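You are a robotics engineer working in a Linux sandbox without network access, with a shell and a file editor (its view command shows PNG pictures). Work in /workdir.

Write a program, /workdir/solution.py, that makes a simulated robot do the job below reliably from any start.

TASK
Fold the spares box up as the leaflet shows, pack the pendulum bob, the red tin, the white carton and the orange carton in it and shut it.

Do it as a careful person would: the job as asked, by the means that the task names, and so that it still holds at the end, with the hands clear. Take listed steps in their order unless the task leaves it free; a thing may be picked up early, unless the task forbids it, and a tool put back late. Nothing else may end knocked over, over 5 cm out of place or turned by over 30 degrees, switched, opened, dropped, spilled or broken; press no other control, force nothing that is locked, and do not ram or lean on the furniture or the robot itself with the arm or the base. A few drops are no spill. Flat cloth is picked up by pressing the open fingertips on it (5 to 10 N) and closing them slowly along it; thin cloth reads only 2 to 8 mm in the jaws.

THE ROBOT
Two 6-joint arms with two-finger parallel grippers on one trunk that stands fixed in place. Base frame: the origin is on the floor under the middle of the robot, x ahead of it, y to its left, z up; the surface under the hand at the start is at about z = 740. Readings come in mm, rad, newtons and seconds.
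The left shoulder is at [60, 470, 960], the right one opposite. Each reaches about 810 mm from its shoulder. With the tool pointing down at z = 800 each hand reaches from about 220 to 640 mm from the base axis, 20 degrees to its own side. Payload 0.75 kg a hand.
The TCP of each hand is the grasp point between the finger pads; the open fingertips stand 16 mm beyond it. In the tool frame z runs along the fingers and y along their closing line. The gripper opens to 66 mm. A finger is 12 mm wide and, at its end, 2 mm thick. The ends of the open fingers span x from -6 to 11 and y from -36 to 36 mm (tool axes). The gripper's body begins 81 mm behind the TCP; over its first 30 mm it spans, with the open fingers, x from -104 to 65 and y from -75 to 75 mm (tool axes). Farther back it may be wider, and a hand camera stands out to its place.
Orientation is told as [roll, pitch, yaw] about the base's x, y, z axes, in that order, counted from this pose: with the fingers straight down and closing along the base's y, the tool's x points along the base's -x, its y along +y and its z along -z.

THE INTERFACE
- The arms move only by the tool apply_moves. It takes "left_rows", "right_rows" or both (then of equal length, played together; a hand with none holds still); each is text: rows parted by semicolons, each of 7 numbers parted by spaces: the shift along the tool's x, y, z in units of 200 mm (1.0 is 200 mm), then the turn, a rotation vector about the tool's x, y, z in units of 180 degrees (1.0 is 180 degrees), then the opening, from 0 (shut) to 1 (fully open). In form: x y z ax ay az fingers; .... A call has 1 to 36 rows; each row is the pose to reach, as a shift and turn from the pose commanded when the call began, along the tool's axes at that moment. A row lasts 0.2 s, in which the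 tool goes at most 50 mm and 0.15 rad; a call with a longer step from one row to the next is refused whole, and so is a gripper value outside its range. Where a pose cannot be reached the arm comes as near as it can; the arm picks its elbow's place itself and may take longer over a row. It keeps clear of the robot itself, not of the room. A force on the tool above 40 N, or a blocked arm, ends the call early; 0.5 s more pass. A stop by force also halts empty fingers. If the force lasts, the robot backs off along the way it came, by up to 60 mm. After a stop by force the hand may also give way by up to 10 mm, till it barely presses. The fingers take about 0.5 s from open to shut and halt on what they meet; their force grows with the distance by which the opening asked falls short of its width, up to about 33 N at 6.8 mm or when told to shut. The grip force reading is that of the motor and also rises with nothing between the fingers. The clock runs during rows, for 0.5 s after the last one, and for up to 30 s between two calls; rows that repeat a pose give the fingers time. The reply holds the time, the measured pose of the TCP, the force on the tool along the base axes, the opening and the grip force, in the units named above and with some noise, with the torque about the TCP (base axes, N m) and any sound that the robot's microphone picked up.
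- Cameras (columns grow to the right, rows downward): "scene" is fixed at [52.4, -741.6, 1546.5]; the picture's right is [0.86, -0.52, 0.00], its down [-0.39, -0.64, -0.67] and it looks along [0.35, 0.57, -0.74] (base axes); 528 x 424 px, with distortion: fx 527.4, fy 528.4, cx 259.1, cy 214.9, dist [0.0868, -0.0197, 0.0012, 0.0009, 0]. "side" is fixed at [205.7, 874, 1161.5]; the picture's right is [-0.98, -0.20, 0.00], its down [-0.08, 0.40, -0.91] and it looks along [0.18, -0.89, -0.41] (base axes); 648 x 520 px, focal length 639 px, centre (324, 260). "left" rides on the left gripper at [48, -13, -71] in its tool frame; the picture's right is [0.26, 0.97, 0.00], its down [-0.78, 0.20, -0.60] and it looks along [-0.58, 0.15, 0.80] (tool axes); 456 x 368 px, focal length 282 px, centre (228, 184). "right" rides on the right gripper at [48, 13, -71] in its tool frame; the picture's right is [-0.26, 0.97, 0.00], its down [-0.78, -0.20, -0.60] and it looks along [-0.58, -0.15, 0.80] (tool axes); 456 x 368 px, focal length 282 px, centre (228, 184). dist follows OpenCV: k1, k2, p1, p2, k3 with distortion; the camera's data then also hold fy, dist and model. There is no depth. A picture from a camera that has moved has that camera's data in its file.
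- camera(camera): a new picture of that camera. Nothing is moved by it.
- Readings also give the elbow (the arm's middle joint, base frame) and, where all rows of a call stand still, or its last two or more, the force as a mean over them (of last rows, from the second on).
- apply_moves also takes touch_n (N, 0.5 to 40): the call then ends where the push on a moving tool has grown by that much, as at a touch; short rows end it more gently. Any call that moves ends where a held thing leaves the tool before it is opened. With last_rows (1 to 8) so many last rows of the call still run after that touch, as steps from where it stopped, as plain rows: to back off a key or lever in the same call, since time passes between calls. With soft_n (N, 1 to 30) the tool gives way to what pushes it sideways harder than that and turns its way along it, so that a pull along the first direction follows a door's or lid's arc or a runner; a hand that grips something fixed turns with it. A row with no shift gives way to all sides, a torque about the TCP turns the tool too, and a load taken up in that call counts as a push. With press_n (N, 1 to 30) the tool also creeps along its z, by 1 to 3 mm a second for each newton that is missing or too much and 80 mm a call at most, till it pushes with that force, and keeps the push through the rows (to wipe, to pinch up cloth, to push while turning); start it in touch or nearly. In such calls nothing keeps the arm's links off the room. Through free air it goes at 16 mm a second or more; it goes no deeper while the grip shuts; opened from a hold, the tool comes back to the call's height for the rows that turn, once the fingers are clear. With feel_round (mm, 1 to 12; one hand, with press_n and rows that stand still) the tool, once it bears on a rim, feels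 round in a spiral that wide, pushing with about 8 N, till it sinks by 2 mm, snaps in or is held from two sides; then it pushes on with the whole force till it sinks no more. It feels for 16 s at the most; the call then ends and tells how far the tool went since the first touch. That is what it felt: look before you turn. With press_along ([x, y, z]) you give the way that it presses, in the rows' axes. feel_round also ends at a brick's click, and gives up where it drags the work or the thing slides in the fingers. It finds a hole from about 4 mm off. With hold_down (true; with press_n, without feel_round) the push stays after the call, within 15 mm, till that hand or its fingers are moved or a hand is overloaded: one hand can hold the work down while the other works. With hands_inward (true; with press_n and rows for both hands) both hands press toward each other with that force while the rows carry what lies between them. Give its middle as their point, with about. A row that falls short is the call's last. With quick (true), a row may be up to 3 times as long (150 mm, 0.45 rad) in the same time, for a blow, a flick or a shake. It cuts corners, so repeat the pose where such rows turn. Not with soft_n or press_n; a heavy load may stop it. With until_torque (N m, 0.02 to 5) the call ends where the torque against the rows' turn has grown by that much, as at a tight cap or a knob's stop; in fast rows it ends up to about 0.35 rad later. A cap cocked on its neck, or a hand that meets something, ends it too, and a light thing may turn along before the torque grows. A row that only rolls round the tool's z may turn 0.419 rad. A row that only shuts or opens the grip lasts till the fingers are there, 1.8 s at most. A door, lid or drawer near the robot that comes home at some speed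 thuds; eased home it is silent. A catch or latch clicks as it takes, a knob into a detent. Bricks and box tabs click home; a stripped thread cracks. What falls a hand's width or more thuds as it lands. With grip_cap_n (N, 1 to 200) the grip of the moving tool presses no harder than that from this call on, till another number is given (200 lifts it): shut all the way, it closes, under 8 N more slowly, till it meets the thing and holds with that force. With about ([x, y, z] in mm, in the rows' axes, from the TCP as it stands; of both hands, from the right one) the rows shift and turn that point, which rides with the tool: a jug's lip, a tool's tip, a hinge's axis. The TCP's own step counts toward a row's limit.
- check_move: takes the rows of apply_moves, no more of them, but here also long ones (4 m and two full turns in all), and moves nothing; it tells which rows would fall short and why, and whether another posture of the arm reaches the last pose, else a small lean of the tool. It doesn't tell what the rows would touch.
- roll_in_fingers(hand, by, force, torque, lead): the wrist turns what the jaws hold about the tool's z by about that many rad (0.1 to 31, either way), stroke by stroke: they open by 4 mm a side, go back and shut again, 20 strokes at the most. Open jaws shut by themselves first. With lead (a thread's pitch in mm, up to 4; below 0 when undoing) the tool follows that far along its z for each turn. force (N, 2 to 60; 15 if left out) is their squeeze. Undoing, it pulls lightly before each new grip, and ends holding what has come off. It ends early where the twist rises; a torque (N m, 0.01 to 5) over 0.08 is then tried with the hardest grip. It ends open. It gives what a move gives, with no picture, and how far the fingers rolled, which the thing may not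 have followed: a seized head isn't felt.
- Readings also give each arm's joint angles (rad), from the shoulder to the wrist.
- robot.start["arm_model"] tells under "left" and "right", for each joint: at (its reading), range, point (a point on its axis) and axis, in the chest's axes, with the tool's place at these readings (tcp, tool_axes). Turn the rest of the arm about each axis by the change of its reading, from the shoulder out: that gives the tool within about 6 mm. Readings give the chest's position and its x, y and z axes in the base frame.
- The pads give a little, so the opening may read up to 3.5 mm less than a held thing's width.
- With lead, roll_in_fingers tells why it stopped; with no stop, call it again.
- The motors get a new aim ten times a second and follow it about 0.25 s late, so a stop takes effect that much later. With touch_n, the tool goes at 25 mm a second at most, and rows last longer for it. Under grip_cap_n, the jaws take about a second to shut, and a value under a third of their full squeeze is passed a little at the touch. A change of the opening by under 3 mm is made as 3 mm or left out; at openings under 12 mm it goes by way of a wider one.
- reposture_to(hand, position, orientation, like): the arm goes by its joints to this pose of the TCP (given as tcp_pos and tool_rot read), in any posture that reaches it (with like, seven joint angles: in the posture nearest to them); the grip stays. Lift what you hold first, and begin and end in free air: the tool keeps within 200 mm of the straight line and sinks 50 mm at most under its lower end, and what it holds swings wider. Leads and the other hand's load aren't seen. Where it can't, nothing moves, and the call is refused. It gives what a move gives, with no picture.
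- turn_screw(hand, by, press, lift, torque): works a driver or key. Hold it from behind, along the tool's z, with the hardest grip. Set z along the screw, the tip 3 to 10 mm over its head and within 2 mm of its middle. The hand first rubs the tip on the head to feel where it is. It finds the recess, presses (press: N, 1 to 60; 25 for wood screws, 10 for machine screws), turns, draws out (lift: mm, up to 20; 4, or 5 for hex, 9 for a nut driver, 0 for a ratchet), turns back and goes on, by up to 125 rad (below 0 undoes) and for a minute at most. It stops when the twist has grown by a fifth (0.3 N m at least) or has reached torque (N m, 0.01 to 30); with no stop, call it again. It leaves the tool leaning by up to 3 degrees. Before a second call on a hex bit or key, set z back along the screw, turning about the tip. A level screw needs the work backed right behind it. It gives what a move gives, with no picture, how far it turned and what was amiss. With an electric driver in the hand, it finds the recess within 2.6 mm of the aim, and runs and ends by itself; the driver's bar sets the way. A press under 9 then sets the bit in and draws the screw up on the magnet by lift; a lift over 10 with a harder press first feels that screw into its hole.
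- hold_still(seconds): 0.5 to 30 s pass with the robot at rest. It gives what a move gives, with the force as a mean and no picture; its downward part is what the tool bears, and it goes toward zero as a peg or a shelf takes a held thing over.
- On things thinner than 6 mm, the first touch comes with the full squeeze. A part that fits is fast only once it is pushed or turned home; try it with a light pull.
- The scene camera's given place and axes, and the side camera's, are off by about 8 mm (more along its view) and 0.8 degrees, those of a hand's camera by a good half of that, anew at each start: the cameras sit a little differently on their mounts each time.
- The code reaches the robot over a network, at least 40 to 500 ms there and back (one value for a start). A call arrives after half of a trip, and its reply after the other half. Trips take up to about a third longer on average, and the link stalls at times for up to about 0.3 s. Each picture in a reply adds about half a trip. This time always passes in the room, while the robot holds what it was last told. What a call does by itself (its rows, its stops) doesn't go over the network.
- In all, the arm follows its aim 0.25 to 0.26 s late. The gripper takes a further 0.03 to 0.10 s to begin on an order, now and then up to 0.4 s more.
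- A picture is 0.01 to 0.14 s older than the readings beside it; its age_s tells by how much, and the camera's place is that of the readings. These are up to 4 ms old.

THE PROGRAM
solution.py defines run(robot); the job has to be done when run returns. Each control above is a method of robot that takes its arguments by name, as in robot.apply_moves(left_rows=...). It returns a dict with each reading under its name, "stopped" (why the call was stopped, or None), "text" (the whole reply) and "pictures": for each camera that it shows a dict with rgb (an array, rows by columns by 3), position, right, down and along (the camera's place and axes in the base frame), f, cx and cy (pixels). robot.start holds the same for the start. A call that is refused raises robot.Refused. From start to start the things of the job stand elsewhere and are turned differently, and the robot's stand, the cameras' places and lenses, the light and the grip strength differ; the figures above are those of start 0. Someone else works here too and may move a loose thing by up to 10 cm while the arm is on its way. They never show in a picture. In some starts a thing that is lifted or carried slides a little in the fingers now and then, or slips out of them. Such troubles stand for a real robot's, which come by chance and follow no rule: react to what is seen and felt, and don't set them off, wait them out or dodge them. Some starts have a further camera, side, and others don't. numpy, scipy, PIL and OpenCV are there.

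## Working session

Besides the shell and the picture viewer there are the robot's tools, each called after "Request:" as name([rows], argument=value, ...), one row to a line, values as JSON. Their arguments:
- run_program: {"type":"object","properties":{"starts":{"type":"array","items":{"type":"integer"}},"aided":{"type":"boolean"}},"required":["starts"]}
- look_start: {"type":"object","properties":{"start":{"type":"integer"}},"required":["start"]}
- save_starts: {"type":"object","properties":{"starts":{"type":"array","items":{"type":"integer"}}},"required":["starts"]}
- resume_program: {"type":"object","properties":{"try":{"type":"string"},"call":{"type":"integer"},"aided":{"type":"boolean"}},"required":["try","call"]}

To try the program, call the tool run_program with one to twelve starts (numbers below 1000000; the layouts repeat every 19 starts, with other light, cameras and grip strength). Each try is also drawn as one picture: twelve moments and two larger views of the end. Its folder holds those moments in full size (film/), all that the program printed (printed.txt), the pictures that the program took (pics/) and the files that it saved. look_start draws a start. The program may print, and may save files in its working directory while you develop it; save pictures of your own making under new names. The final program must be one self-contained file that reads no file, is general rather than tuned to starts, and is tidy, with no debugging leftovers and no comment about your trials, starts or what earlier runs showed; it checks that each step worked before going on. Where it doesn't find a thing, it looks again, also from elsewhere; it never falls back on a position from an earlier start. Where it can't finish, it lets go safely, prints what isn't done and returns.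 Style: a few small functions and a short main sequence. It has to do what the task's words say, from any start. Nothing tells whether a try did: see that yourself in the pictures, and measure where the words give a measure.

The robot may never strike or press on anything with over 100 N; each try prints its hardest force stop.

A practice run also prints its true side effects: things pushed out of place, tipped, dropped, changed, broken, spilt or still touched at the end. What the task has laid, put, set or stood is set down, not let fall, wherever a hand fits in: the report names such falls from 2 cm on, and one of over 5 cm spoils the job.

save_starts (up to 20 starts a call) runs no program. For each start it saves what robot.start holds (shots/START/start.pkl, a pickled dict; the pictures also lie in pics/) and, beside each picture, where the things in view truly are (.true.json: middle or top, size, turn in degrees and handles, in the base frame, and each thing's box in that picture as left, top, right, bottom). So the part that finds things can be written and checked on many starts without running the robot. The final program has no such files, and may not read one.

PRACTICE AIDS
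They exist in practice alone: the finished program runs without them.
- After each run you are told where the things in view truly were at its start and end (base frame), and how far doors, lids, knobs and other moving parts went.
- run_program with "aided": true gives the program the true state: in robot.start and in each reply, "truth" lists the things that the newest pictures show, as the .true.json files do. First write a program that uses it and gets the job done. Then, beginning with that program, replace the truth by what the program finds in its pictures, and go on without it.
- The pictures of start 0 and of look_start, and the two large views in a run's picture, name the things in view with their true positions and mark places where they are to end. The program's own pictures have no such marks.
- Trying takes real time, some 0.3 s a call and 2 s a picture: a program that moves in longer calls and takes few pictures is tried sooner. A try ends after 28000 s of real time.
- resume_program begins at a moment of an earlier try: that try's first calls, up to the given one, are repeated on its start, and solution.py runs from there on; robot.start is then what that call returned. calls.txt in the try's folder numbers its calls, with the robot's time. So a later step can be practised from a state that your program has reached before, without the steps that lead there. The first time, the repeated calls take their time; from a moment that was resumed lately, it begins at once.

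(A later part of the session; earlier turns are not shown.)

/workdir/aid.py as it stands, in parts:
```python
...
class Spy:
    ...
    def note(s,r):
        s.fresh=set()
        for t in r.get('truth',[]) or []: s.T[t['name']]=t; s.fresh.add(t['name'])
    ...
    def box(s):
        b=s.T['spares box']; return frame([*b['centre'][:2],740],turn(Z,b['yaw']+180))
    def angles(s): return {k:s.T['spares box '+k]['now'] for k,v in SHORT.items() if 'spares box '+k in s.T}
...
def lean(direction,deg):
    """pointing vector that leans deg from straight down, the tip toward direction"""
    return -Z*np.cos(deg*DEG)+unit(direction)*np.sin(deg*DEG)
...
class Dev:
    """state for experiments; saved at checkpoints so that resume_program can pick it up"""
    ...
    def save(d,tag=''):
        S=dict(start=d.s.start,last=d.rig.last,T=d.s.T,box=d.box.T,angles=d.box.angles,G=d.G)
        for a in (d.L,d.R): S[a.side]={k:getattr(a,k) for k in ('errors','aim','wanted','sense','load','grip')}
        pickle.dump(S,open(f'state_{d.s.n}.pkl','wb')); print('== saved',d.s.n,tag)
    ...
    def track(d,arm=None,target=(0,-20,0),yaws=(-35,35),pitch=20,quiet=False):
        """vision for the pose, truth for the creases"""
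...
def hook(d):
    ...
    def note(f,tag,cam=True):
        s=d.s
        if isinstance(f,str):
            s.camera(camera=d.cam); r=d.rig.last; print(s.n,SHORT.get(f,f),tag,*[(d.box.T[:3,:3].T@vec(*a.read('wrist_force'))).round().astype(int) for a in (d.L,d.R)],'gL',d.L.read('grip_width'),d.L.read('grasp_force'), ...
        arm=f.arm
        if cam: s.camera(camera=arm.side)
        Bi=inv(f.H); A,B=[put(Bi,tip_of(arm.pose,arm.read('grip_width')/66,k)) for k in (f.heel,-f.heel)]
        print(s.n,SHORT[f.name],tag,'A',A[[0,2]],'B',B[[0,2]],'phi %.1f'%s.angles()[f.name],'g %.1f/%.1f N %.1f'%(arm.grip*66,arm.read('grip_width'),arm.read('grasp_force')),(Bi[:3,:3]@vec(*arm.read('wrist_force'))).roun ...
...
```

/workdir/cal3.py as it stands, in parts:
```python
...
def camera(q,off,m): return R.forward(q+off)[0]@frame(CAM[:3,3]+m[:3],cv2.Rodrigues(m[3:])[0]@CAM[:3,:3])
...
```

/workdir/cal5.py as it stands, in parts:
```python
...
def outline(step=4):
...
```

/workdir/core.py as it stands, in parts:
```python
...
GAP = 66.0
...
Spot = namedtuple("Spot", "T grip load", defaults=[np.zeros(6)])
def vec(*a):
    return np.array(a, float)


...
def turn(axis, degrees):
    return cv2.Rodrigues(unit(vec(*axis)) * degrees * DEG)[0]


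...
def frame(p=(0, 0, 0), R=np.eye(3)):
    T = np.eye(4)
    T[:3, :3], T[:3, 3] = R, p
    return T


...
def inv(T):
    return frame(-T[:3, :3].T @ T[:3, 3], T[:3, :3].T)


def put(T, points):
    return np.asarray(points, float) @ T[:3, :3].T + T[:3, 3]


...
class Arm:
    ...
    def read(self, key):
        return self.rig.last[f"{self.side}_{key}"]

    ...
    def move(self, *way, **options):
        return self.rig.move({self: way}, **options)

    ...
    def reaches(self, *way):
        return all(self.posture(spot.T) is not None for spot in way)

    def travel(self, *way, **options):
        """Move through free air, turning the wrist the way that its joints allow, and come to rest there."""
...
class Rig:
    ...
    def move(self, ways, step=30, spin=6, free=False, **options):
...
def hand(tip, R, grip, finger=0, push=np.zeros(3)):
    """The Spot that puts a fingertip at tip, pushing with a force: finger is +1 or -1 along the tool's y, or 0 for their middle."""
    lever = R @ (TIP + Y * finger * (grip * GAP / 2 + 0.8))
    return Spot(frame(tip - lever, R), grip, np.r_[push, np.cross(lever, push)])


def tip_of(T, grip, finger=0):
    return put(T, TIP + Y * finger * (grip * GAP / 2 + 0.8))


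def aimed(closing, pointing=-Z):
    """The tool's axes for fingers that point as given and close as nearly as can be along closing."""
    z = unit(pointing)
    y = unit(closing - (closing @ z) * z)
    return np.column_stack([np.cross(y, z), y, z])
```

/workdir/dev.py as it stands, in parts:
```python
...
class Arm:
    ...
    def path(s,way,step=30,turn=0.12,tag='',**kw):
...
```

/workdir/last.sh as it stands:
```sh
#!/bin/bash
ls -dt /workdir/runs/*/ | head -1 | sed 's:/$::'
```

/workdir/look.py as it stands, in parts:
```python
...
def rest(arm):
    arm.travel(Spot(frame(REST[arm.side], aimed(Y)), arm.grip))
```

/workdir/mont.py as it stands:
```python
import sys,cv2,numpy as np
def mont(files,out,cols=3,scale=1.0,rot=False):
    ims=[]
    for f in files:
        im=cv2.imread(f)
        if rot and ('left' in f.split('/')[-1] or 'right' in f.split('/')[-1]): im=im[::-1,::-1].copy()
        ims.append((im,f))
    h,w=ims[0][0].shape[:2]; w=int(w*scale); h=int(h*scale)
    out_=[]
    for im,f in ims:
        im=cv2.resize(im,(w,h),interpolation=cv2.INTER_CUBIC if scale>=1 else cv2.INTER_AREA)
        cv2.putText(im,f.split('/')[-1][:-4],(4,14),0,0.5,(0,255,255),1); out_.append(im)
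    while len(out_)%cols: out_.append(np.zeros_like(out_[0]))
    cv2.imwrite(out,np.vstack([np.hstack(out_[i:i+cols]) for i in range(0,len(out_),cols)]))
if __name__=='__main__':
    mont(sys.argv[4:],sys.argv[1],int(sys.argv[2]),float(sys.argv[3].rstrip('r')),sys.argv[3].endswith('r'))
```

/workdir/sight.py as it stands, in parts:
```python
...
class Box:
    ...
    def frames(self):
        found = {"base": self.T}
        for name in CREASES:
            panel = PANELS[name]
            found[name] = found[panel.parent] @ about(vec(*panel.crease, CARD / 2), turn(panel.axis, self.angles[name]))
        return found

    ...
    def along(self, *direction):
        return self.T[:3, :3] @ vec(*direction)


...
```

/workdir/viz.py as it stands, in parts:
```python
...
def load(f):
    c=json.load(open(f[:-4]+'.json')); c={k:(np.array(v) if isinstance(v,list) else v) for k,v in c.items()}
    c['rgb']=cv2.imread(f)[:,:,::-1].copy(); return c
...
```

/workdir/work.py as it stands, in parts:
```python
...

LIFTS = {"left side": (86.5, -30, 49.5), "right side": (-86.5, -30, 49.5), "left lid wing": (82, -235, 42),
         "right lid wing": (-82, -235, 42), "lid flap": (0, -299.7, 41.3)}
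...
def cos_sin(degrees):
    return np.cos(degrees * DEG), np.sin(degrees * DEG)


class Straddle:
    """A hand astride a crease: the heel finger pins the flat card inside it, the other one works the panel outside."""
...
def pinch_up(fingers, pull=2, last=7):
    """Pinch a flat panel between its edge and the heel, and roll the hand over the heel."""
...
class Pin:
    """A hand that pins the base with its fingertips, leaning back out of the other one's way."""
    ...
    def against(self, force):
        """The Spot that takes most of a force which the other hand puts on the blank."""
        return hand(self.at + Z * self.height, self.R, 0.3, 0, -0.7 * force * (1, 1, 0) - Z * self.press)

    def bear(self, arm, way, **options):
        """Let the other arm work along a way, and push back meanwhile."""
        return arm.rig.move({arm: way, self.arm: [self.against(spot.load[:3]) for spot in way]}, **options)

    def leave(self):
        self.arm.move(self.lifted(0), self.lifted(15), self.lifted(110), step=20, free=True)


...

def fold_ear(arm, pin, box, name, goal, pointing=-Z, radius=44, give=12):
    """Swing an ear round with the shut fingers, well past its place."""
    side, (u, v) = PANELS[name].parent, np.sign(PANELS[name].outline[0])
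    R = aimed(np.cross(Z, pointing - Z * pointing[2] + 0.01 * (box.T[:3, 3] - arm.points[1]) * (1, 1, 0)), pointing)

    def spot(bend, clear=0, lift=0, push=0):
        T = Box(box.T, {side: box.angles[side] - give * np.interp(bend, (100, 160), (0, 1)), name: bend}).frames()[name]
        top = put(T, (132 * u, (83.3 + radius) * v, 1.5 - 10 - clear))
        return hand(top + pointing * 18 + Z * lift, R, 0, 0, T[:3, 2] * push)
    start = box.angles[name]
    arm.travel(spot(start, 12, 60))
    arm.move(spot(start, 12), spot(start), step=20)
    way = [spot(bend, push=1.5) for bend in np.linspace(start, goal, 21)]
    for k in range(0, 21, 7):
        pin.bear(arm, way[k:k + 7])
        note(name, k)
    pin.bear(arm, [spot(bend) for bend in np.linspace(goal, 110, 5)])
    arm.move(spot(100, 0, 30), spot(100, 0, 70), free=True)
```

View /workdir/start0/pics/000_scene.png

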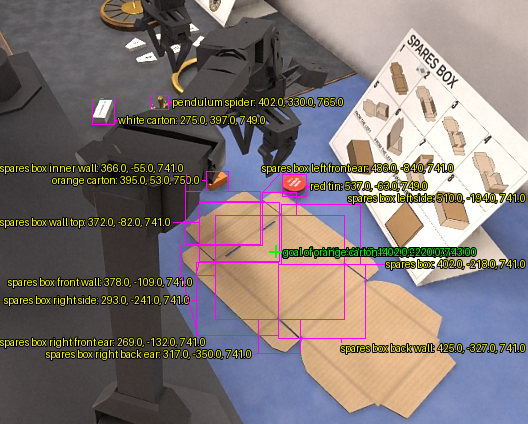

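```bash
cd /workdir; ls v | tail -40; ls runs/040_start14 runs/040_start14/pics | tail -30; cat runs/040_start14/log.txt | tail -30
```

```text
a.png
b.png
c.png
tip_14_left.pkl
tip_14_right.pkl
tip_16_left.pkl
tip_16_right.pkl
tip_3_left.pkl
tip_3_right.pkl
203_right.json
203_right.png
205_right.json
205_right.png
207_right.json
207_right.png
212_right.json
212_right.png
214_right.json
214_right.png
218_side.json
218_side.png
220_side.json
220_side.png
222_side.json
222_side.png
227_right.json
227_right.png
229_right.json
229_right.png
233_side.json
233_side.png
236_side.json
236_side.png
238_side.json
238_side.png
242_right.json
242_right.png
244_right.json
244_right.png
127 track [-0.1 -0.9  0.3 -0.   0.   0.5] 397 {'LS': -0.0} box 381 -143 -6 | LS=74.6
130 RS press A [-13.3   5.4] B [52.9  0.5] phi 0.1 g 66.0/64.8 N 0.5 [ 2  5 17] 381 -143 -6 
132 RS pinch A [-2.7  3.8] B [49.9  1.3] phi 0.1 g 50.9/51.0 N 0.0 [ 7  8 10] 381 -143 -6 
134 RS 5 A [-2.3  3.6] B [49.5  4.4] phi 3.9 g 47.8/50.2 N 7.7 [ 7  8 14] 381 -143 -6 
136 RS 11 A [1.5 3.1] B [49.7  8.6] phi 9.2 g 44.7/47.0 N 9.3 [ 9 10 12] 381 -143 -6 
138 RS 18 A [1.1 3.7] B [48.2 14.4] phi 15.5 g 44.7/46.7 N 6.8 [11 12 16] 381 -143 -5 
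140 RS 26 A [0.4 4. ] B [45.7 20. ] phi 22.1 g 44.7/46.4 N 6.8 [12 11 15] 381 -143 -5 
142 RS 35 A [0.8 3.9] B [43.4 26. ] phi 30.0 g 44.7/46.4 N 5.8 [14 13 14] 381 -143 -5 
144 RS 45 A [-0.1  4.5] B [38.3 33. ] phi 39.3 g 44.7/46.2 N 5.7 [16 14 13] 381 -143 -5 
146 RS open A [-12.2  11.5] B [42.  51.8] phi 14.7 g 66.0/65.9 N 0.1 [-8 -9 -8] 382 -142 -5 
151 track [-0.2 -1.3  0.5 -0.1 -0.  -0.4] 486 {'RS': -0.6, 'LS': 0.9} box 382 -142 -5 | RS=14.7 LS=74.6
155 RS 0 A [ 3.5 30.6] B [38.6 30.7] phi 38.3 g 33.0/33.5 N 2.1 [  6   0 -12] 383 -142 -4 
157 RS 7 A [-32.9  48.2] B [ 1.9 48. ] phi 88.6 g 33.0/33.2 N 1.9 [10  9  2] 383 -142 -4 
159 RS 14 A [-56.5  34. ] B [-22.   33.8] phi 126.1 g 33.0/32.9 N 0.6 [6 6 7] 383 -142 -4 
165 track [ 0.8 -0.7  0.2 -0.1  0.1 -0.1] 347 {'RS': -1.0, 'LS': 0.6} box 383 -142 -4 | RS=64.1 LS=74.5
169 RS 0 A [-38.3  38.2] B [-3.5 37.7] phi 101.5 g 33.0/33.2 N 1.8 [ 9 10  2] 383 -142 -4 
171 RS 7 A [-52.2  37.2] B [-17.4  36.8] phi 121.3 g 33.0/33.2 N 2.1 [10  9  3] 383 -142 -4 
173 RS 14 A [-63.3  28.9] B [-28.2  28.6] phi 140.6 g 33.0/33.5 N 2.7 [12 10 12] 383 -142 -4 
179 track [ 0.5 -0.6  0.3 -0.1  0.1  0.1] 341 {'RS': -1.1, 'LS': 0.4} box 383 -142 -4 | RS=75.6 LS=74.5
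== saved 179 
183 LB 0 [ 3 -1 13] [11  6 -7] gL 19.7 0.4 box 383 -142 -4 | RS=75.6 LS=83.9 LB=42.7  
185 LB 7 [-5  6 14] [-9 -9  2] gL 19.7 0.6 box 383 -142 -4 | RS=75.6 LS=82.6 LB=119.0  
187 LB 14 [ 3 -2 13] [-12 -11   2] gL 19.7 0.6 box 383 -142 -4 | RS=75.6 LS=53.9 LB=172.0  
193 track [ 0.2 -1.7 -0.1  0.   0.   0. ] 266 {'RS': -1.8, 'LS': 0.4, 'LB': 0.0} box 383 -142 -4 | RS=75.6 LS=58.8 LB=91.0
== saved 193 
197 RB 0 [ 1  1 12] [-8 -7  1] gL 19.7 0.2 box 383 -142 -4 | RS=86.9 LS=58.8 RB=45.4 LB~91.0  
199 RB 7 [ 5 -3 13] [ -7 -10   2] gL 19.7 0.9 box 383 -142 -4 | RS=87.7 LS=58.8 RB=120.5 LB=91.0  
201 RB 14 [-4  3 14] [3 2 5] gL 19.7 0.1 box 383 -142 -4 | RS=57.1 LS=58.8 RB=172.0 LB=91.0  
207 track [-0.5 -0.1  0.3  0.  -0.1  0.3] 282 {'RS': -0.1, 'LS': 0.4, 'RB': -0.4, 'LB': 0.0} box 383 -143 -4 | RS=60.6 LS=58.9 RB=90.7 LB=91.0
== saved 207 
```

```bash
cd /workdir; python3 - <<'E'
import re
s=open('work.py').read()
s=s.replace("def fold_ear(arm, pin, box, name, goal, pointing=-Z, radius=44, give=12):","def fold_ear(arm, pin, box, name, goal, pointing=-Z, radius=44, give=4):")
open('work.py','w').write(s)
E
cat > solution.py <<'E'
import sys; sys.path.insert(0,'/workdir')
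from aid import *
from work import *
@guard
def run(s):
    d=Dev(s,('040_start14',179)); R,L=d.R,d.L; hook(d)
    print({k:t['centre'] for k,t in s.T.items() if 'centre' in t and 'spares' not in k})
    L.move(Spot(frame(Z*60)@L.pose,L.grip),free=True)
    pin=Pin(L,d.box,(0,60),(0,1),40); d.track(target=(0,-70,0))
    for name in ('left back ear','right back ear'):
        fold_ear(R,pin,d.box,name,150); d.track(target=(0,-70,0))
    pin.leave(); rest(L)
    pin=Pin(R,d.box,(0,-20),(0,-1),25)
    a=pin.at.copy(); way=[]
    for t in np.linspace(0,1,10):
        pin.at=a+t*vec(10,80,0); way.append(pin.against(vec(0,-6,0)))
    R.move(*way,pin.against(np.zeros(3))); pin.leave(); d.track(target=(0,0,0)); d.save()
    print({k:t['centre'] for k,t in s.T.items() if 'centre' in t and 'spares' not in k})
    pin=Pin(R,d.box,(0,-35),(0,-1),30); d.track(L,target=(0,90,0))
    for name in ('left front ear','right front ear'):
        p=d.box.at(*PANELS[name].outline[0],0)-L.points[1]; p[2]=0
        fold_ear(L,pin,d.box,name,150,lean(p,15)); d.track(L,target=(0,90,0))
    d.save(); s.camera(camera='side'); s.camera(camera='scene')
E
```

```text
(no output)
```

Request:
resume_program(try="040_start14", call=179, aided=true)

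```text
start 14: the program ran to its end; ended at 373 s after 57 calls; force stops 0; side effects: wp is still touched; wp left front ear is still touched; picture: runs/041_start14/film.png
truly, at the start (base frame, mm): spares box middle [365.0, -130.0, 741.0], turned 171.0 degrees; pendulum bob middle [343.0, 99.0, 749.0], turned -134.0 degrees; spares box inside top [365.0, -131.0, 743.0], turned 171.0 degrees; red tin middle [439.0, 160.0, 749.0], turned 12.0 degrees; white carton middle [322.0, 244.0, 749.0], turned 73.0 degrees; orange carton middle [583.0, -30.0, 750.0], turned -1.0 degrees; spares box right side middle [255.0, -112.0, 741.0], turned to 0.0 degrees (shut 90.0, open 0.0); spares box back wall middle [348.0, -240.0, 741.0], turned to -0.0 degrees (shut 90.0, open 0.0); spares box front wall middle [382.0, -20.0, 741.0], turned to -0.0 degrees (shut 90.0, open 0.0); spares box right back ear middle [238.0, -222.0, 741.0], turned to 0.0 degrees (shut 90.0, open 0.0); spares box left side middle [475.0, -147.0, 741.0], turned to 0.0 degrees (shut 90.0, open 0.0); spares box right front ear middle [273.0, -1.0, 741.0], turned to -0.0 degrees (shut 90.0, open 0.0); spares box wall top middle [387.0, 8.0, 741.0], turned to -0.0 degrees (shut 90.0, open 0.0); spares box left back ear middle [458.0, -256.0, 741.0], turned to 0.0 degrees (shut 90.0, open 0.0); spares box inner wall middle [391.0, 35.0, 741.0], turned to 0.0 degrees (shut 90.0, open 0.0); spares box left front ear middle [492.0, -36.0, 741.0], turned to -0.0 degrees (shut 90.0, open 0.0)
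truly, at the end (base frame, mm): spares box middle [396.0, -73.0, 741.0], turned 177.0 degrees; pendulum bob middle [346.0, 144.0, 749.0], turned -126.0 degrees; spares box inside top [396.0, -75.0, 743.0], turned 177.0 degrees; red tin middle [439.0, 160.0, 749.0], turned 12.0 degrees; white carton middle [322.0, 244.0, 749.0], turned 73.0 degrees; orange carton middle [583.0, -30.0, 750.0], turned -1.0 degrees; spares box left front ear middle [461.0, 3.0, 770.0], turned to 98.4 degrees (shut 90.0, open 0.0); spares box back wall middle [391.0, -185.0, 741.0], turned to 0.1 degrees (shut 90.0, open 0.0); spares box left back ear middle [455.0, -164.0, 770.0], turned to 80.8 degrees (shut 90.0, open 0.0); spares box right back ear middle [322.0, -158.0, 774.0], turned to 79.5 degrees (shut 90.0, open 0.0); spares box front wall middle [401.0, 38.0, 742.0], turned to -0.0 degrees (shut 90.0, open 0.0); spares box left side middle [486.0, -78.0, 766.0], turned to 81.5 degrees (shut 90.0, open 0.0); spares box wall top middle [403.0, 66.0, 742.0], turned to 0.0 degrees (shut 90.0, open 0.0); spares box right side middle [301.0, -69.0, 765.0], turned to 69.8 degrees (shut 90.0, open 0.0); spares box inner wall middle [404.0, 93.0, 742.0], turned to -0.0 degrees (shut 90.0, open 0.0); spares box right front ear middle [306.0, 43.0, 764.0], turned to -0.4 degrees (shut 90.0, open 0.0)
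truly, parts that move: spares box right side turns from 90 (shut) to 0 (open) degrees: 0 at the start, 0 to 140.6 on the way, 69.8 at the end; spares box back wall turns from 90 (shut) to 0 (open) degrees: -0 at the start, -0 to 0.1 on the way, 0.1 at the end; spares box front wall turns from 90 (shut) to 0 (open) degrees: -0 at the start, -0 to 0.2 on the way, -0 at the end; spares box right back ear turns from 90 (shut) to 0 (open) degrees: 0 at the start, -11.2 to 153.9 on the way, 79.5 at the end; spares box left side turns from 90 (shut) to 0 (open) degrees: 0 at the start, 0 to 136.2 on the way, 81.5 at the end; spares box right front ear turns from 90 (shut) to 0 (open) degrees: -0 at the start, -11.2 to 0.1 on the way, -0.4 at the end; spares box wall top turns from 90 (shut) to 0 (open) degrees: -0 at the start, -0 to -0 on the way, 0 at the end; spares box left back ear turns from 90 (shut) to 0 (open) degrees: 0 at the start, -3.2 to 155.6 on the way, 80.8 at the end
```

```bash
cd /workdir; cat $(./last.sh)/log.txt; ./last.sh
```

```text
{'pendulum bob': [343.0, 99.0, 749.0], 'red tin': [439.0, 160.0, 749.0], 'white carton': [322.0, 244.0, 749.0], 'orange carton': [583.0, -30.0, 750.0], 'pendulum spider': [452.0, 330.0, 765.0]}
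186 track [ 0.8 -0.3  0.1 -0.1  0.1  0.4] 337 {'RS': -0.9, 'LS': 0.5} box 381 -139 -4 | RS=75.5 LS=74.4
190 LB 0 [ 2 -1 14] [13  7 -6] gL 19.7 0.1 box 381 -139 -4 | RS=75.5 LS=83.9 LB=37.2  
192 LB 7 [ 2 -1 12] [-9 -9  1] gL 19.7 0.0 box 381 -139 -4 | RS=75.5 LS=84.3 LB=102.3  
194 LB 14 [ 4 -4 11] [-11 -10   2] gL 19.7 0.0 box 381 -139 -4 | RS=75.5 LS=69.9 LB=155.6  
200 track [-0.5 -1.1  0.3 -0.   0.   0.5] 255 {'RS': -0.8, 'LS': 0.5, 'LB': 0.0} box 381 -139 -4 | RS=75.5 LS=67.8 LB=81.3
204 RB 0 [ 3 -2 11] [-8 -8  2] gL 19.7 0.0 box 381 -139 -4 | RS=87.1 LS=67.8 RB=40.1 LB~81.3  
206 RB 7 [ 2  1 13] [-6 -9  2] gL 19.7 0.0 box 381 -139 -4 | RS=88.5 LS=67.8 RB=104.1 LB=81.3  
208 RB 14 [ 7 -7 12] [-5 -8  4] gL 19.7 0.0 box 381 -139 -4 | RS=71.7 LS=67.8 RB=153.2 LB=81.3  
214 track [-0.3 -0.8  0.6 -0.1 -0.1  0.6] 271 {'RS': -0.5, 'LS': 0.4, 'RB': -0.4, 'LB': 0.0} box 381 -139 -4 | RS=69.8 LS=67.8 RB=80.0 LB=81.3
224 track [-1.5 -0.6  0.1 -0.  -0.   0.5] 241 {'RS': -0.2, 'LS': -0.6, 'RB': -1.2, 'LB': -2.3} box 396 -73 -3 | RS=69.8 LS=67.8 RB=79.5 LB=80.8
== saved 224 
{'pendulum bob': [346.0, 144.0, 749.0], 'red tin': [439.0, 160.0, 749.0], 'white carton': [322.0, 244.0, 749.0], 'orange carton': [583.0, -30.0, 750.0], 'pendulum spider': [452.0, 330.0, 765.0]}
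230 track [-0.2 -0.1  0.1 -0.  -0.   0.3] 173 {'RS': -0.7, 'LS': 0.7, 'RB': 0.0, 'LB': -0.6} box 396 -73 -3 | RS=69.8 LS=67.8 RB=79.5 LB=80.8
234 LF 0 [ 18 -13  -6] [-3 -3 12] gL 0.0 24.5 box 396 -73 -3 | RS=69.8 LS=80.3 LF=35.7 RB=79.5 LB=80.8  
236 LF 7 [-13  16   3] [ 4  1 12] gL 0.0 23.9 box 396 -73 -3 | RS=69.8 LS=81.5 LF=98.4 RB=79.5 LB=80.8  
Traceback (most recent call last):
  File "/workdir/aid.py", line 36, in run
    try: f(Spy(robot))
         ~^^^^^^^^^^^^
  File "solution.py", line 22, in run
    fold_ear(L,pin,d.box,name,150,lean(p,15)); d.track(L,target=(0,90,0))
    ~~~~~~~~^^^^^^^^^^^^^^^^^^^^^^^^^^^^^^^^^
  File "/workdir/work.py", line 169, in fold_ear
    pin.bear(arm, way[k:k + 7])
    ~~~~~~~~^^^^^^^^^^^^^^^^^^^
  File "/workdir/work.py", line 129, in bear
    return arm.rig.move({arm: way, self.arm: [self.against(spot.load[:3]) for spot in way]}, **options)
           ~~~~~~~~~~~~^^^^^^^^^^^^^^^^^^^^^^^^^^^^^^^^^^^^^^^^^^^^^^^^^^^^^^^^^^^^^^^^^^^^^^^^^^^^^^^^
  File "/workdir/core.py", line 218, in move
    plans = {arm: arm.plan(way, step, spin) for arm, way in ways.items()}
                  ~~~~~~~~^^^^^^^^^^^^^^^^^
  File "/workdir/core.py", line 154, in plan
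    raise Stuck(f"the {self.side} hand cannot reach {goal.T[:3, 3].round()}")
core.Stuck: the left hand cannot reach [474. -31. 795.]

/workdir/runs/041_start14
```

```bash
cd /workdir; python3 - <<'E'
s=open('work.py').read()
i=s.index('def fold_ear')
s=s[:i]+'''def fold_ear(arm, pin, box, name, goal, radius=44):
    """Swing an ear round with the shut fingers, well past its place."""
    side, (u, v), start = PANELS[name].parent, np.sign(PANELS[name].outline[0]), box.angles[name]

    def spot(bend, clear=0, lift=0, push=0):
        T = Box(box.T, {side: box.angles[side], name: bend}).frames()[name]
        top = put(T, (132 * u, (83.3 + radius) * v, 1.5 - 10 - clear))
        return hand(top + R[:, 2] * 18 + Z * lift, R, 0, 0, T[:3, 2] * push)
    for R in leanings(arm, box.at(86 * u, 86 * v, 0)):
        way = [spot(bend, push=1.5) for bend in np.linspace(start, goal, 21)]
        if arm.reaches(spot(start, 16, 60), spot(start, 16), *way[::5], spot(100, 0, 70)):
            break
    arm.travel(spot(start, 12, 60))
    arm.move(spot(start, 12), spot(start), step=20)
    for k in range(0, 21, 7):
        pin.bear(arm, way[k:k + 7])
        note(name, k)
    pin.bear(arm, [spot(bend) for bend in np.linspace(goal, 110, 5)])
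    arm.move(spot(100, 0, 30), spot(100, 0, 70), free=True)


def leanings(arm, point):
    """Turns of the tool that lean ever more, to reach ever farther toward a point."""
    out = (point - arm.points[1]) * (1, 1, 0)
    return [aimed(np.cross(Z, out), lean(out, slant)) for slant in range(0, 46, 9)]
'''
open('work.py','w').write(s)
E
cat > solution.py <<'E'
import sys; sys.path.insert(0,'/workdir')
from aid import *
from work import *
@guard
def run(s):
    d=Dev(s,('041_start14',224)); R,L=d.R,d.L; hook(d)
    pin=Pin(R,d.box,(0,-35),(0,-1),30); d.track(L,target=(0,90,0))
    for name in ('left front ear','right front ear'):
        fold_ear(L,pin,d.box,name,150); d.track(L,target=(0,90,0))
    d.save(); s.camera(camera='side'); s.camera(camera='scene')
E
```

```text
(no output)
```

Request:
resume_program(try="041_start14", call=224, aided=true)

```text
start 14: the program ran to its end; ended at 384 s after 20 calls; force stops 0; side effects: wp is still touched; picture: runs/042_start14/film.png
truly, at the start (base frame, mm): spares box middle [365.0, -130.0, 741.0], turned 171.0 degrees; pendulum bob middle [343.0, 99.0, 749.0], turned -134.0 degrees; spares box inside top [365.0, -131.0, 743.0], turned 171.0 degrees; red tin middle [439.0, 160.0, 749.0], turned 12.0 degrees; white carton middle [322.0, 244.0, 749.0], turned 73.0 degrees; orange carton middle [583.0, -30.0, 750.0], turned -1.0 degrees; spares box right side middle [255.0, -112.0, 741.0], turned to 0.0 degrees (shut 90.0, open 0.0); spares box back wall middle [348.0, -240.0, 741.0], turned to -0.0 degrees (shut 90.0, open 0.0); spares box front wall middle [382.0, -20.0, 741.0], turned to -0.0 degrees (shut 90.0, open 0.0); spares box right back ear middle [238.0, -222.0, 741.0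], turned to 0.0 degrees (shut 90.0, open 0.0); spares box left side middle [475.0, -147.0, 741.0], turned to 0.0 degrees (shut 90.0, open 0.0); spares box right front ear middle [273.0, -1.0, 741.0], turned to -0.0 degrees (shut 90.0, open 0.0); spares box wall top middle [387.0, 8.0, 741.0], turned to -0.0 degrees (shut 90.0, open 0.0); spares box left back ear middle [458.0, -256.0, 741.0], turned to 0.0 degrees (shut 90.0, open 0.0); spares box inner wall middle [391.0, 35.0, 741.0], turned to 0.0 degrees (shut 90.0, open 0.0); spares box left front ear middle [492.0, -36.0, 741.0], turned to -0.0 degrees (shut 90.0, open 0.0)
truly, at the end (base frame, mm): spares box middle [396.0, -73.0, 741.0], turned 177.0 degrees; pendulum bob middle [346.0, 144.0, 749.0], turned -126.0 degrees; spares box inside top [396.0, -75.0, 743.0], turned 177.0 degrees; red tin middle [439.0, 160.0, 749.0], turned 12.0 degrees; white carton middle [322.0, 244.0, 749.0], turned 73.0 degrees; orange carton middle [583.0, -30.0, 750.0], turned -1.0 degrees; spares box back wall middle [391.0, -184.0, 741.0], turned to 0.1 degrees (shut 90.0, open 0.0); spares box right back ear middle [323.0, -158.0, 774.0], turned to 79.5 degrees (shut 90.0, open 0.0); spares box left back ear middle [465.0, -164.0, 775.0], turned to 80.8 degrees (shut 90.0, open 0.0); spares box right side middle [301.0, -69.0, 765.0], turned to 69.8 degrees (shut 90.0, open 0.0); spares box left side middle [494.0, -78.0, 764.0], turned to 63.8 degrees (shut 90.0, open 0.0); spares box left front ear middle [472.0, 11.0, 776.0], turned to 80.7 degrees (shut 90.0, open 0.0); spares box front wall middle [401.0, 38.0, 742.0], turned to -0.0 degrees (shut 90.0, open 0.0); spares box lid middle [386.0, -290.0, 742.0], turned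 to -0.1 degrees (shut 90.0, open 0.0); spares box right front ear middle [306.0, 43.0, 764.0], turned to -0.4 degrees (shut 90.0, open 0.0); spares box wall top middle [403.0, 66.0, 742.0], turned to 0.0 degrees (shut 90.0, open 0.0)
truly, parts that move: spares box right side turns from 90 (shut) to 0 (open) degrees: 0 at the start, 0 to 88.5 on the way, 69.8 at the end; spares box back wall turns from 90 (shut) to 0 (open) degrees: -0 at the start, -0 to 0.1 on the way, 0.1 at the end; spares box front wall turns from 90 (shut) to 0 (open) degrees: -0 at the start, -0 to 0.1 on the way, -0 at the end; spares box right back ear turns from 90 (shut) to 0 (open) degrees: 0 at the start, -0.5 to 153.9 on the way, 79.5 at the end; spares box left side turns from 90 (shut) to 0 (open) degrees: 0 at the start, 0 to 84.3 on the way, 63.8 at the end; spares box right front ear turns from 90 (shut) to 0 (open) degrees: -0 at the start, -0.5 to -0 on the way, -0.4 at the end; spares box wall top turns from 90 (shut) to 0 (open) degrees: -0 at the start, -0 to -0 on the way, 0 at the end; spares box left back ear turns from 90 (shut) to 0 (open) degrees: 0 at the start, -0.9 to 155.6 on the way, 80.8 at the end
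```

```bash
cd /workdir; D=$(./last.sh); cat $D/log.txt; python3 mont.py v/a.png 2 1 $(ls $D/pics/*side.png | tail -1) $(ls $D/pics/*scene.png | tail -1)
```

```text
230 track [-0.  -0.3  0.1 -0.  -0.   0.2] 180 {'RS': -1.2, 'LS': 0.6, 'RB': 0.0, 'LB': -0.7} box 396 -73 -3 | RS=69.8 LS=67.8 RB=79.5 LB=80.8
234 LF 0 [ 18 -15  -7] [-6 -5 13] gL 0.0 23.6 box 396 -73 -3 | RS=69.8 LS=82.8 LF=40.4 RB=79.5 LB=80.8  
236 LF 7 [-13  14   1] [ 1 -2 14] gL 0.0 23.7 box 396 -73 -3 | RS=69.8 LS=80.2 LF=100.5 RB=79.5 LB=80.8  
238 LF 14 [-17  17   2] [-5 -4 13] gL 0.0 23.8 box 396 -73 -3 | RS=69.8 LS=64.1 LF=155.3 RB=79.5 LB=80.8  
244 track [-0.6 -0.2  0.1  0.  -0.  -0. ] 108 {'RS': -0.9, 'LS': 0.0, 'LF': 0.0, 'RB': 0.0, 'LB': 0.0} box 396 -73 -3 | RS=69.8 LS=63.8 LF=80.7 RB=79.5 LB=80.8
Traceback (most recent call last):
  File "/workdir/aid.py", line 36, in run
    try: f(Spy(robot))
         ~^^^^^^^^^^^^
  File "solution.py", line 9, in run
    fold_ear(L,pin,d.box,name,150); d.track(L,target=(0,90,0))
    ~~~~~~~~^^^^^^^^^^^^^^^^^^^^^^
  File "/workdir/work.py", line 167, in fold_ear
    arm.travel(spot(start, 12, 60))
    ~~~~~~~~~~^^^^^^^^^^^^^^^^^^^^^
  File "/workdir/core.py", line 192, in travel
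    raise Stuck(f"the {self.side} hand cannot reach {spot.T[:3, 3].round()}")
core.Stuck: the left hand cannot reach [277.  58. 837.]
ls: cannot access '/workdir/runs/042_start14/pics/*scene.png': No such file or directory
```

View /workdir/v/a.png

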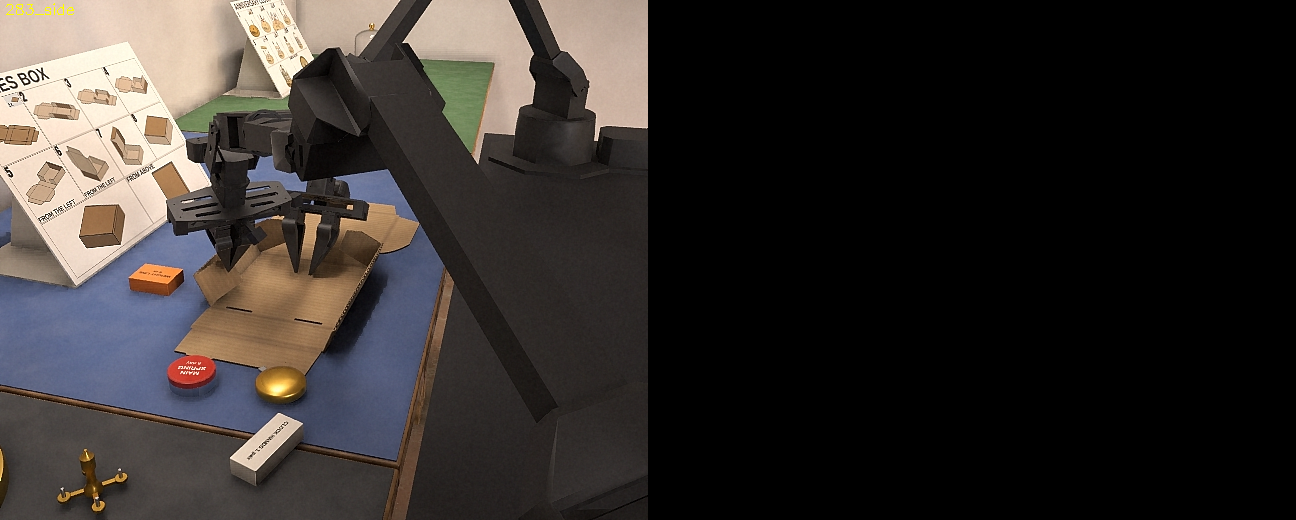

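```bash
cd /workdir; python3 - <<'E'
s=open('work.py').read()
s=s.replace('''    return [aimed(np.cross(Z, out), lean(out, slant)) for slant in range(0, 46, 9)]''','''    return [aimed(turn(Z, yaw) @ out, lean(out, slant)) for slant in range(0, 46, 9) for yaw in (90, 135, 45)]''')
s=s.replace('''LIFTS = {''','''LIFTS = {"inner wall": (0, 142.3, 47.2), ''')
open('work.py','w').write(s)
E
cat > solution.py <<'E'
import sys; sys.path.insert(0,'/workdir')
from aid import *
from work import *
@guard
def run(s):
    d=Dev(s,('041_start14',224)); R,L=d.R,d.L; hook(d)
    pin=Pin(R,d.box,(0,-20),(0,-1),25)
    a=pin.at.copy(); way=[]
    for t in np.linspace(0,1,5):
        pin.at=a+t*vec(0,-35,0); way.append(pin.against(vec(0,6,0)))
    R.move(*way,pin.against(np.zeros(3))); pin.leave(); d.track(target=(0,0,0))
    pin=Pin(R,d.box,(0,-35),(0,-1),30); d.track(L,target=(0,90,0))
    for name in ('left front ear','right front ear'):
        fold_ear(L,pin,d.box,name,150); d.track(L,target=(0,90,0))
    d.save()
    pinch_up(Straddle(L,d.box,'inner wall')); d.track(L,target=(0,90,0))
    d.save(); s.camera(camera='side'); s.camera(camera='scene')
E
```

```text
(no output)
```

Request:
resume_program(try="041_start14", call=224, aided=true)

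```text
start 14: the program ran to its end; ended at 442 s after 55 calls; force stops 0; side effects: wp is still touched; wp roll is still touched; wp inner is still touched; picture: runs/043_start14/film.png
truly, at the start (base frame, mm): spares box middle [365.0, -130.0, 741.0], turned 171.0 degrees; pendulum bob middle [343.0, 99.0, 749.0], turned -134.0 degrees; spares box inside top [365.0, -131.0, 743.0], turned 171.0 degrees; red tin middle [439.0, 160.0, 749.0], turned 12.0 degrees; white carton middle [322.0, 244.0, 749.0], turned 73.0 degrees; orange carton middle [583.0, -30.0, 750.0], turned -1.0 degrees; spares box right side middle [255.0, -112.0, 741.0], turned to 0.0 degrees (shut 90.0, open 0.0); spares box back wall middle [348.0, -240.0, 741.0], turned to -0.0 degrees (shut 90.0, open 0.0); spares box front wall middle [382.0, -20.0, 741.0], turned to -0.0 degrees (shut 90.0, open 0.0); spares box right back ear middle [238.0, -222.0, 741.0], turned to 0.0 degrees (shut 90.0, open 0.0); spares box left side middle [475.0, -147.0, 741.0], turned to 0.0 degrees (shut 90.0, open 0.0); spares box right front ear middle [273.0, -1.0, 741.0], turned to -0.0 degrees (shut 90.0, open 0.0); spares box wall top middle [387.0, 8.0, 741.0], turned to -0.0 degrees (shut 90.0, open 0.0); spares box left back ear middle [458.0, -256.0, 741.0], turned to 0.0 degrees (shut 90.0, open 0.0); spares box inner wall middle [391.0, 35.0, 741.0], turned to 0.0 degrees (shut 90.0, open 0.0); spares box left front ear middle [492.0, -36.0, 741.0], turned to -0.0 degrees (shut 90.0, open 0.0)
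truly, at the end (base frame, mm): spares box middle [394.0, -100.0, 741.0], turned 177.0 degrees; pendulum bob middle [346.0, 144.0, 749.0], turned -126.0 degrees; spares box inside top [394.0, -102.0, 743.0], turned 177.0 degrees; red tin middle [439.0, 160.0, 749.0], turned 12.0 degrees; white carton middle [322.0, 244.0, 749.0], turned 73.0 degrees; orange carton middle [583.0, -30.0, 750.0], turned -1.0 degrees; spares box inner wall middle [402.0, 64.0, 751.0], turned to 19.9 degrees (shut 90.0, open 0.0); spares box wall top middle [400.0, 39.0, 742.0], turned to 3.9 degrees (shut 90.0, open 0.0); spares box front wall middle [399.0, 11.0, 741.0], turned to -0.2 degrees (shut 90.0, open 0.0); spares box back wall middle [389.0, -211.0, 741.0], turned to 0.1 degrees (shut 90.0, open 0.0); spares box left back ear middle [463.0, -191.0, 775.0], turned to 80.6 degrees (shut 90.0, open 0.0); spares box right back ear middle [318.0, -185.0, 775.0], turned to 79.3 degrees (shut 90.0, open 0.0); spares box right front ear middle [328.0, -10.0, 776.0], turned to 82.1 degrees (shut 90.0, open 0.0); spares box left front ear middle [470.0, -16.0, 776.0], turned to 81.7 degrees (shut 90.0, open 0.0); spares box left side middle [492.0, -105.0, 764.0], turned to 63.4 degrees (shut 90.0, open 0.0); spares box right side middle [298.0, -96.0, 764.0], turned to 65.4 degrees (shut 90.0, open 0.0)
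truly, parts that move: spares box right side turns from 90 (shut) to 0 (open) degrees: 0 at the start, 0 to 88.6 on the way, 65.4 at the end; spares box back wall turns from 90 (shut) to 0 (open) degrees: -0 at the start, -0 to 0.1 on the way, 0.1 at the end; spares box front wall turns from 90 (shut) to 0 (open) degrees: -0 at the start, -0.2 to 0.2 on the way, -0.2 at the end; spares box right back ear turns from 90 (shut) to 0 (open) degrees: 0 at the start, 0 to 79.5 on the way, 79.3 at the end; spares box left side turns from 90 (shut) to 0 (open) degrees: 0 at the start, 0 to 82.5 on the way, 63.4 at the end; spares box right front ear turns from 90 (shut) to 0 (open) degrees: -0 at the start, -0.4 to 157 on the way, 82.1 at the end; spares box wall top turns from 90 (shut) to 0 (open) degrees: -0 at the start, -0 to 3.9 on the way, 3.9 at the end; spares box left back ear turns from 90 (shut) to 0 (open) degrees: 0 at the start, 0 to 80.8 on the way, 80.6 at the end
```

```bash
cd /workdir; D=$(./last.sh); cat $D/log.txt; python3 mont.py v/a.png 2 1 $(ls $D/pics/*side.png | tail -1) $(ls $D/pics/*scene.png | tail -1)
```

```text
232 track [-1.4 -0.3  0.3 -0.  -0.1  0.6] 260 {'RS': -0.0, 'LS': -1.0, 'RB': -1.4, 'LB': -2.1} box 394 -100 -3 | RS=69.8 LS=67.8 RB=79.4 LB=80.6
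238 track [-0.5 -0.7  0.2 -0.  -0.   0.4] 168 {'RS': -1.1, 'LS': 1.0, 'RB': 0.0, 'LB': -1.2} box 394 -100 -3 | RS=69.8 LS=67.8 RB=79.4 LB=80.6
242 LF 0 [ 16 -12  -7] [-4 -3 11] gL 0.0 23.8 box 394 -100 -3 | RS=69.8 LS=82.5 LF=37.1 RB=79.4 LB=80.6  
244 LF 7 [-12  15   3] [-5 -3 11] gL 0.0 23.5 box 394 -100 -3 | RS=69.8 LS=73.4 LF=106.5 RB=79.4 LB=80.6  
246 LF 14 [-15  18   3] [-1 -1 12] gL 0.0 23.6 box 394 -100 -3 | RS=69.8 LS=63.4 LF=156.8 RB=79.4 LB=80.6  
252 track [-1.8 -1.   0.1  0.  -0.   0. ] 113 {'RS': -0.6, 'LS': 0.0, 'LF': 0.0, 'RB': 0.0, 'LB': 0.0} box 394 -100 -3 | RS=69.8 LS=63.4 LF=81.7 RB=79.3 LB=80.6
256 RF 0 [-10  13   2] [2 1 9] gL 0.0 24.3 box 394 -100 -3 | RS=88.6 LS=63.4 RF=28.7 LF=81.7 RB=79.3 LB=80.6  
258 RF 7 [-10  16   3] [-4 -2  8] gL 0.0 23.9 box 394 -100 -3 | RS=85.2 LS=63.4 RF=94.6 LF=81.7 RB=79.3 LB=80.6  
260 RF 14 [-12  20   2] [-2 -2 14] gL 0.0 23.5 box 394 -100 -3 | RS=68.0 LS=63.4 RF=156.8 LF=81.7 RB=79.3 LB=80.6  
266 track [-1.8 -0.5  0.1  0.  -0.   0.1] 113 {'RS': 1.1, 'LS': 0.0, 'RF': 0.0, 'LF': 0.0, 'RB': 0.0, 'LB': 0.0} box 394 -100 -3 | RS=65.3 LS=63.4 RF=82.2 LF=81.7 RB=79.3 LB=80.6
== saved 266 
269 I press A [-15.8   3.1] B [51.3 -1.2] phi -0.1 g 65.6/65.6 N 0.1 [ 2  2 15] 394 -100 -3 
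271 I pinch A [-6.6  2.7] B [46.3  0.6] phi 0.6 g 48.6/51.3 N 10.0 [ 7  5 15] 394 -100 -3 
273 I 5 A [-4.   2.2] B [45.9  3.5] phi 4.7 g 45.5/48.3 N 10.0 [ 4  1 16] 394 -100 -3 
275 I 11 A [-1.5  2.5] B [45.7  7.9] phi 9.7 g 42.4/45.9 N 11.6 [12  8 19] 394 -100 -3 
277 I 18 A [-2.1  3. ] B [44.3 13.1] phi 13.4 g 42.4/45.9 N 11.7 [14 10 19] 394 -100 -3 
279 I 26 A [-1.5  2.6] B [42.9 18.5] phi 19.9 g 42.4/45.6 N 10.6 [17 11 20] 394 -100 -3 
Traceback (most recent call last):
  File "/workdir/aid.py", line 36, in run
    try: f(Spy(robot))
         ~^^^^^^^^^^^^
  File "solution.py", line 16, in run
    pinch_up(Straddle(L,d.box,'inner wall')); d.track(L,target=(0,90,0))
    ~~~~~~~~^^^^^^^^^^^^^^^^^^^^^^^^^^^^^^^^
  File "/workdir/work.py", line 71, in pinch_up
    arm.move(fingers.spot(last, tilt, width, press=18, pull=pull)._replace(grip=arm.grip - tighter * 3.1 / GAP))
    ~~~~~~~~^^^^^^^^^^^^^^^^^^^^^^^^^^^^^^^^^^^^^^^^^^^^^^^^^^^^^^^^^^^^^^^^^^^^^^^^^^^^^^^^^^^^^^^^^^^^^^^^^^^^
  File "/workdir/core.py", line 172, in move
    return self.rig.move({self: way}, **options)
           ~~~~~~~~~~~~~^^^^^^^^^^^^^^^^^^^^^^^^
  File "/workdir/core.py", line 218, in move
    plans = {arm: arm.plan(way, step, spin) for arm, way in ways.items()}
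                  ~~~~~~~~^^^^^^^^^^^^^^^^^
  File "/workdir/core.py", line 154, in plan
    raise Stuck(f"the {self.side} hand cannot reach {goal.T[:3, 3].round()}")
core.Stuck: the left hand cannot reach [393.  50. 769.]
ls: cannot access '/workdir/runs/043_start14/pics/*scene.png': No such file or directory
```

View /workdir/v/a.png

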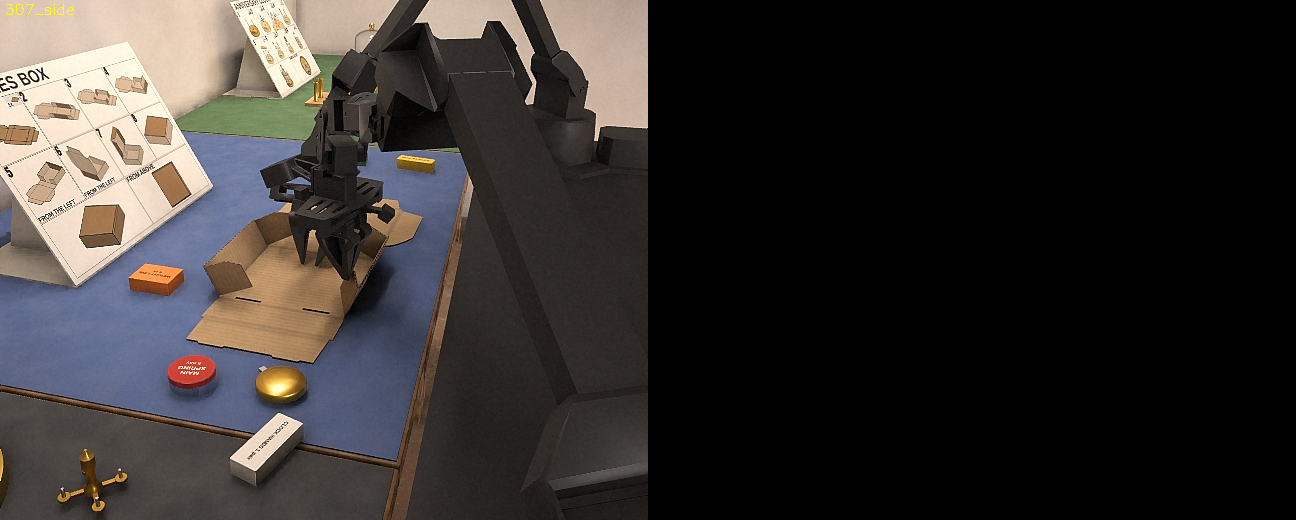

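```bash
cd /workdir; cat >> work.py <<'E'


def roll_front(arm, pin, box):
    """Lift the front by its edge, stand it up, roll the inner wall over the ears and squeeze it home."""
    u, v = box.along(1, 0, 0), box.along(0, 1, 0)

    def spot(place, finger, width, slant, aside, push=(0, 0)):
        R = aimed(outer * v, turn(v, -aside) @ lean(-v, slant))
        return hand(box.at(0, *place), R, max(width - 1.6, 0) / GAP, finger * outer, box.along(0, *push))

    def rising(bend):
        c, s = cos_sin(bend)
        push = np.interp(bend, (15, 40, 90), (7, 4, 3))
        return spot((86.5 + 103 * c + 1.5 * s, max(103 * s - np.interp(bend, (15, 45), (0, 16)), 0)), 1, 36, 3 + bend / 6, bend / 6, (-push, 0))

    def rolling(bend, finger, width, slant):
        c, s = cos_sin(bend)
        top = vec(88, 50.5) + (bend / 180) * vec(-7, 0) + min(s, 1) * vec(0, 1.5)
        return spot(top + np.interp(bend, (0, 90, 180), (36, 33, 28)) * vec(-s, c), finger, width, slant, 15, 6 * vec(-c, -s))
    for outer in (1, -1):
        if arm.reaches(rising(0), rising(90)):
            break
    arm.travel(spot((197, 70), 1, 36, 3, 0))
    arm.move(spot((197, 10), 1, 36, 3, 0), spot((197, 0), 1, 36, 3, 0), spot((197, 0), 1, 36, 3, 0, (0, -4)), step=14)
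    pin.bear(arm, [spot((189.5, 0), 1, 36, 3, 0, (-4, -4)), spot((189.5, 0), 1, 36, 3, 0, (-8, -2))], step=4)
    note("front", "push")
    for a in (0, 30, 60):
        pin.bear(arm, [rising(bend) for bend in np.linspace(a + 3, a + 30, 10)])
        note("front", a + 30)
    for a in (0, 40):
        pin.bear(arm, [rolling(bend, 1, 36, 18 + bend / 8) for bend in np.linspace(a + 5, a + 40, 8)])
        note("roll", a + 40)
    pin.bear(arm, [rolling(80, 1, width, 28) for width in np.linspace(36, 0, 6)] + [rolling(80, -1, 0, 0)])
    note("roll", "shut")
    pin.bear(arm, [rolling(80, -1, width, 0) for width in np.linspace(0, 48, 6)])
    note("roll", "open")
    for a in (80, 105, 130, 155):
        way = [rolling(bend, -1, 0, 0) for bend in np.linspace(a + 5, a + 25, 5)]
        way = []
        for bend in np.linspace(a + 5, a + 25, 5):
            inner = put(inv(box.T), tip_of(rolling(bend, -1, 0, 0).T, 0))[1]
            spot_ = rolling(bend, -1, np.interp(bend, (100, 120), (98, 88)) - inner, 0)
            way.append(spot_._replace(load=spot_.load * (bend < 100) + (bend >= 100) * np.r_[0, 0, spot_.load[2], 0, 0, 0]))
        pin.bear(arm, way)
        note("roll", a + 25)
    arm.move(way[-1]._replace(grip=0), way[-1]._replace(grip=0))
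    note("roll", "squeeze")
    arm.move(way[-1]._replace(grip=0.4), way[-1]._replace(grip=0.4))
    note("roll", "free")
    arm.move(way[-1]._replace(grip=0.4, T=frame(Z * 90) @ way[-1].T), free=True)
E
sed -i 's/^LIFTS = {"inner wall": (0, 142.3, 47.2), /LIFTS = {/' work.py
cat > solution.py <<'E'
import sys; sys.path.insert(0,'/workdir')
from aid import *
from work import *
@guard
def run(s):
    d=Dev(s,('043_start14',266)); R,L=d.R,d.L; hook(d)
    R.move(Spot(frame(Z*60)@R.pose,R.grip),free=True)
    pin=Pin(R,d.box,(0,-35),(0,-1),30); d.track(L,target=(0,90,0)); d.save()
    roll_front(L,pin,d.box)
    d.track(L,target=(0,60,0))
    d.save(); s.camera(camera='side'); s.camera(camera='scene')
E
```

```text
(no output)
```

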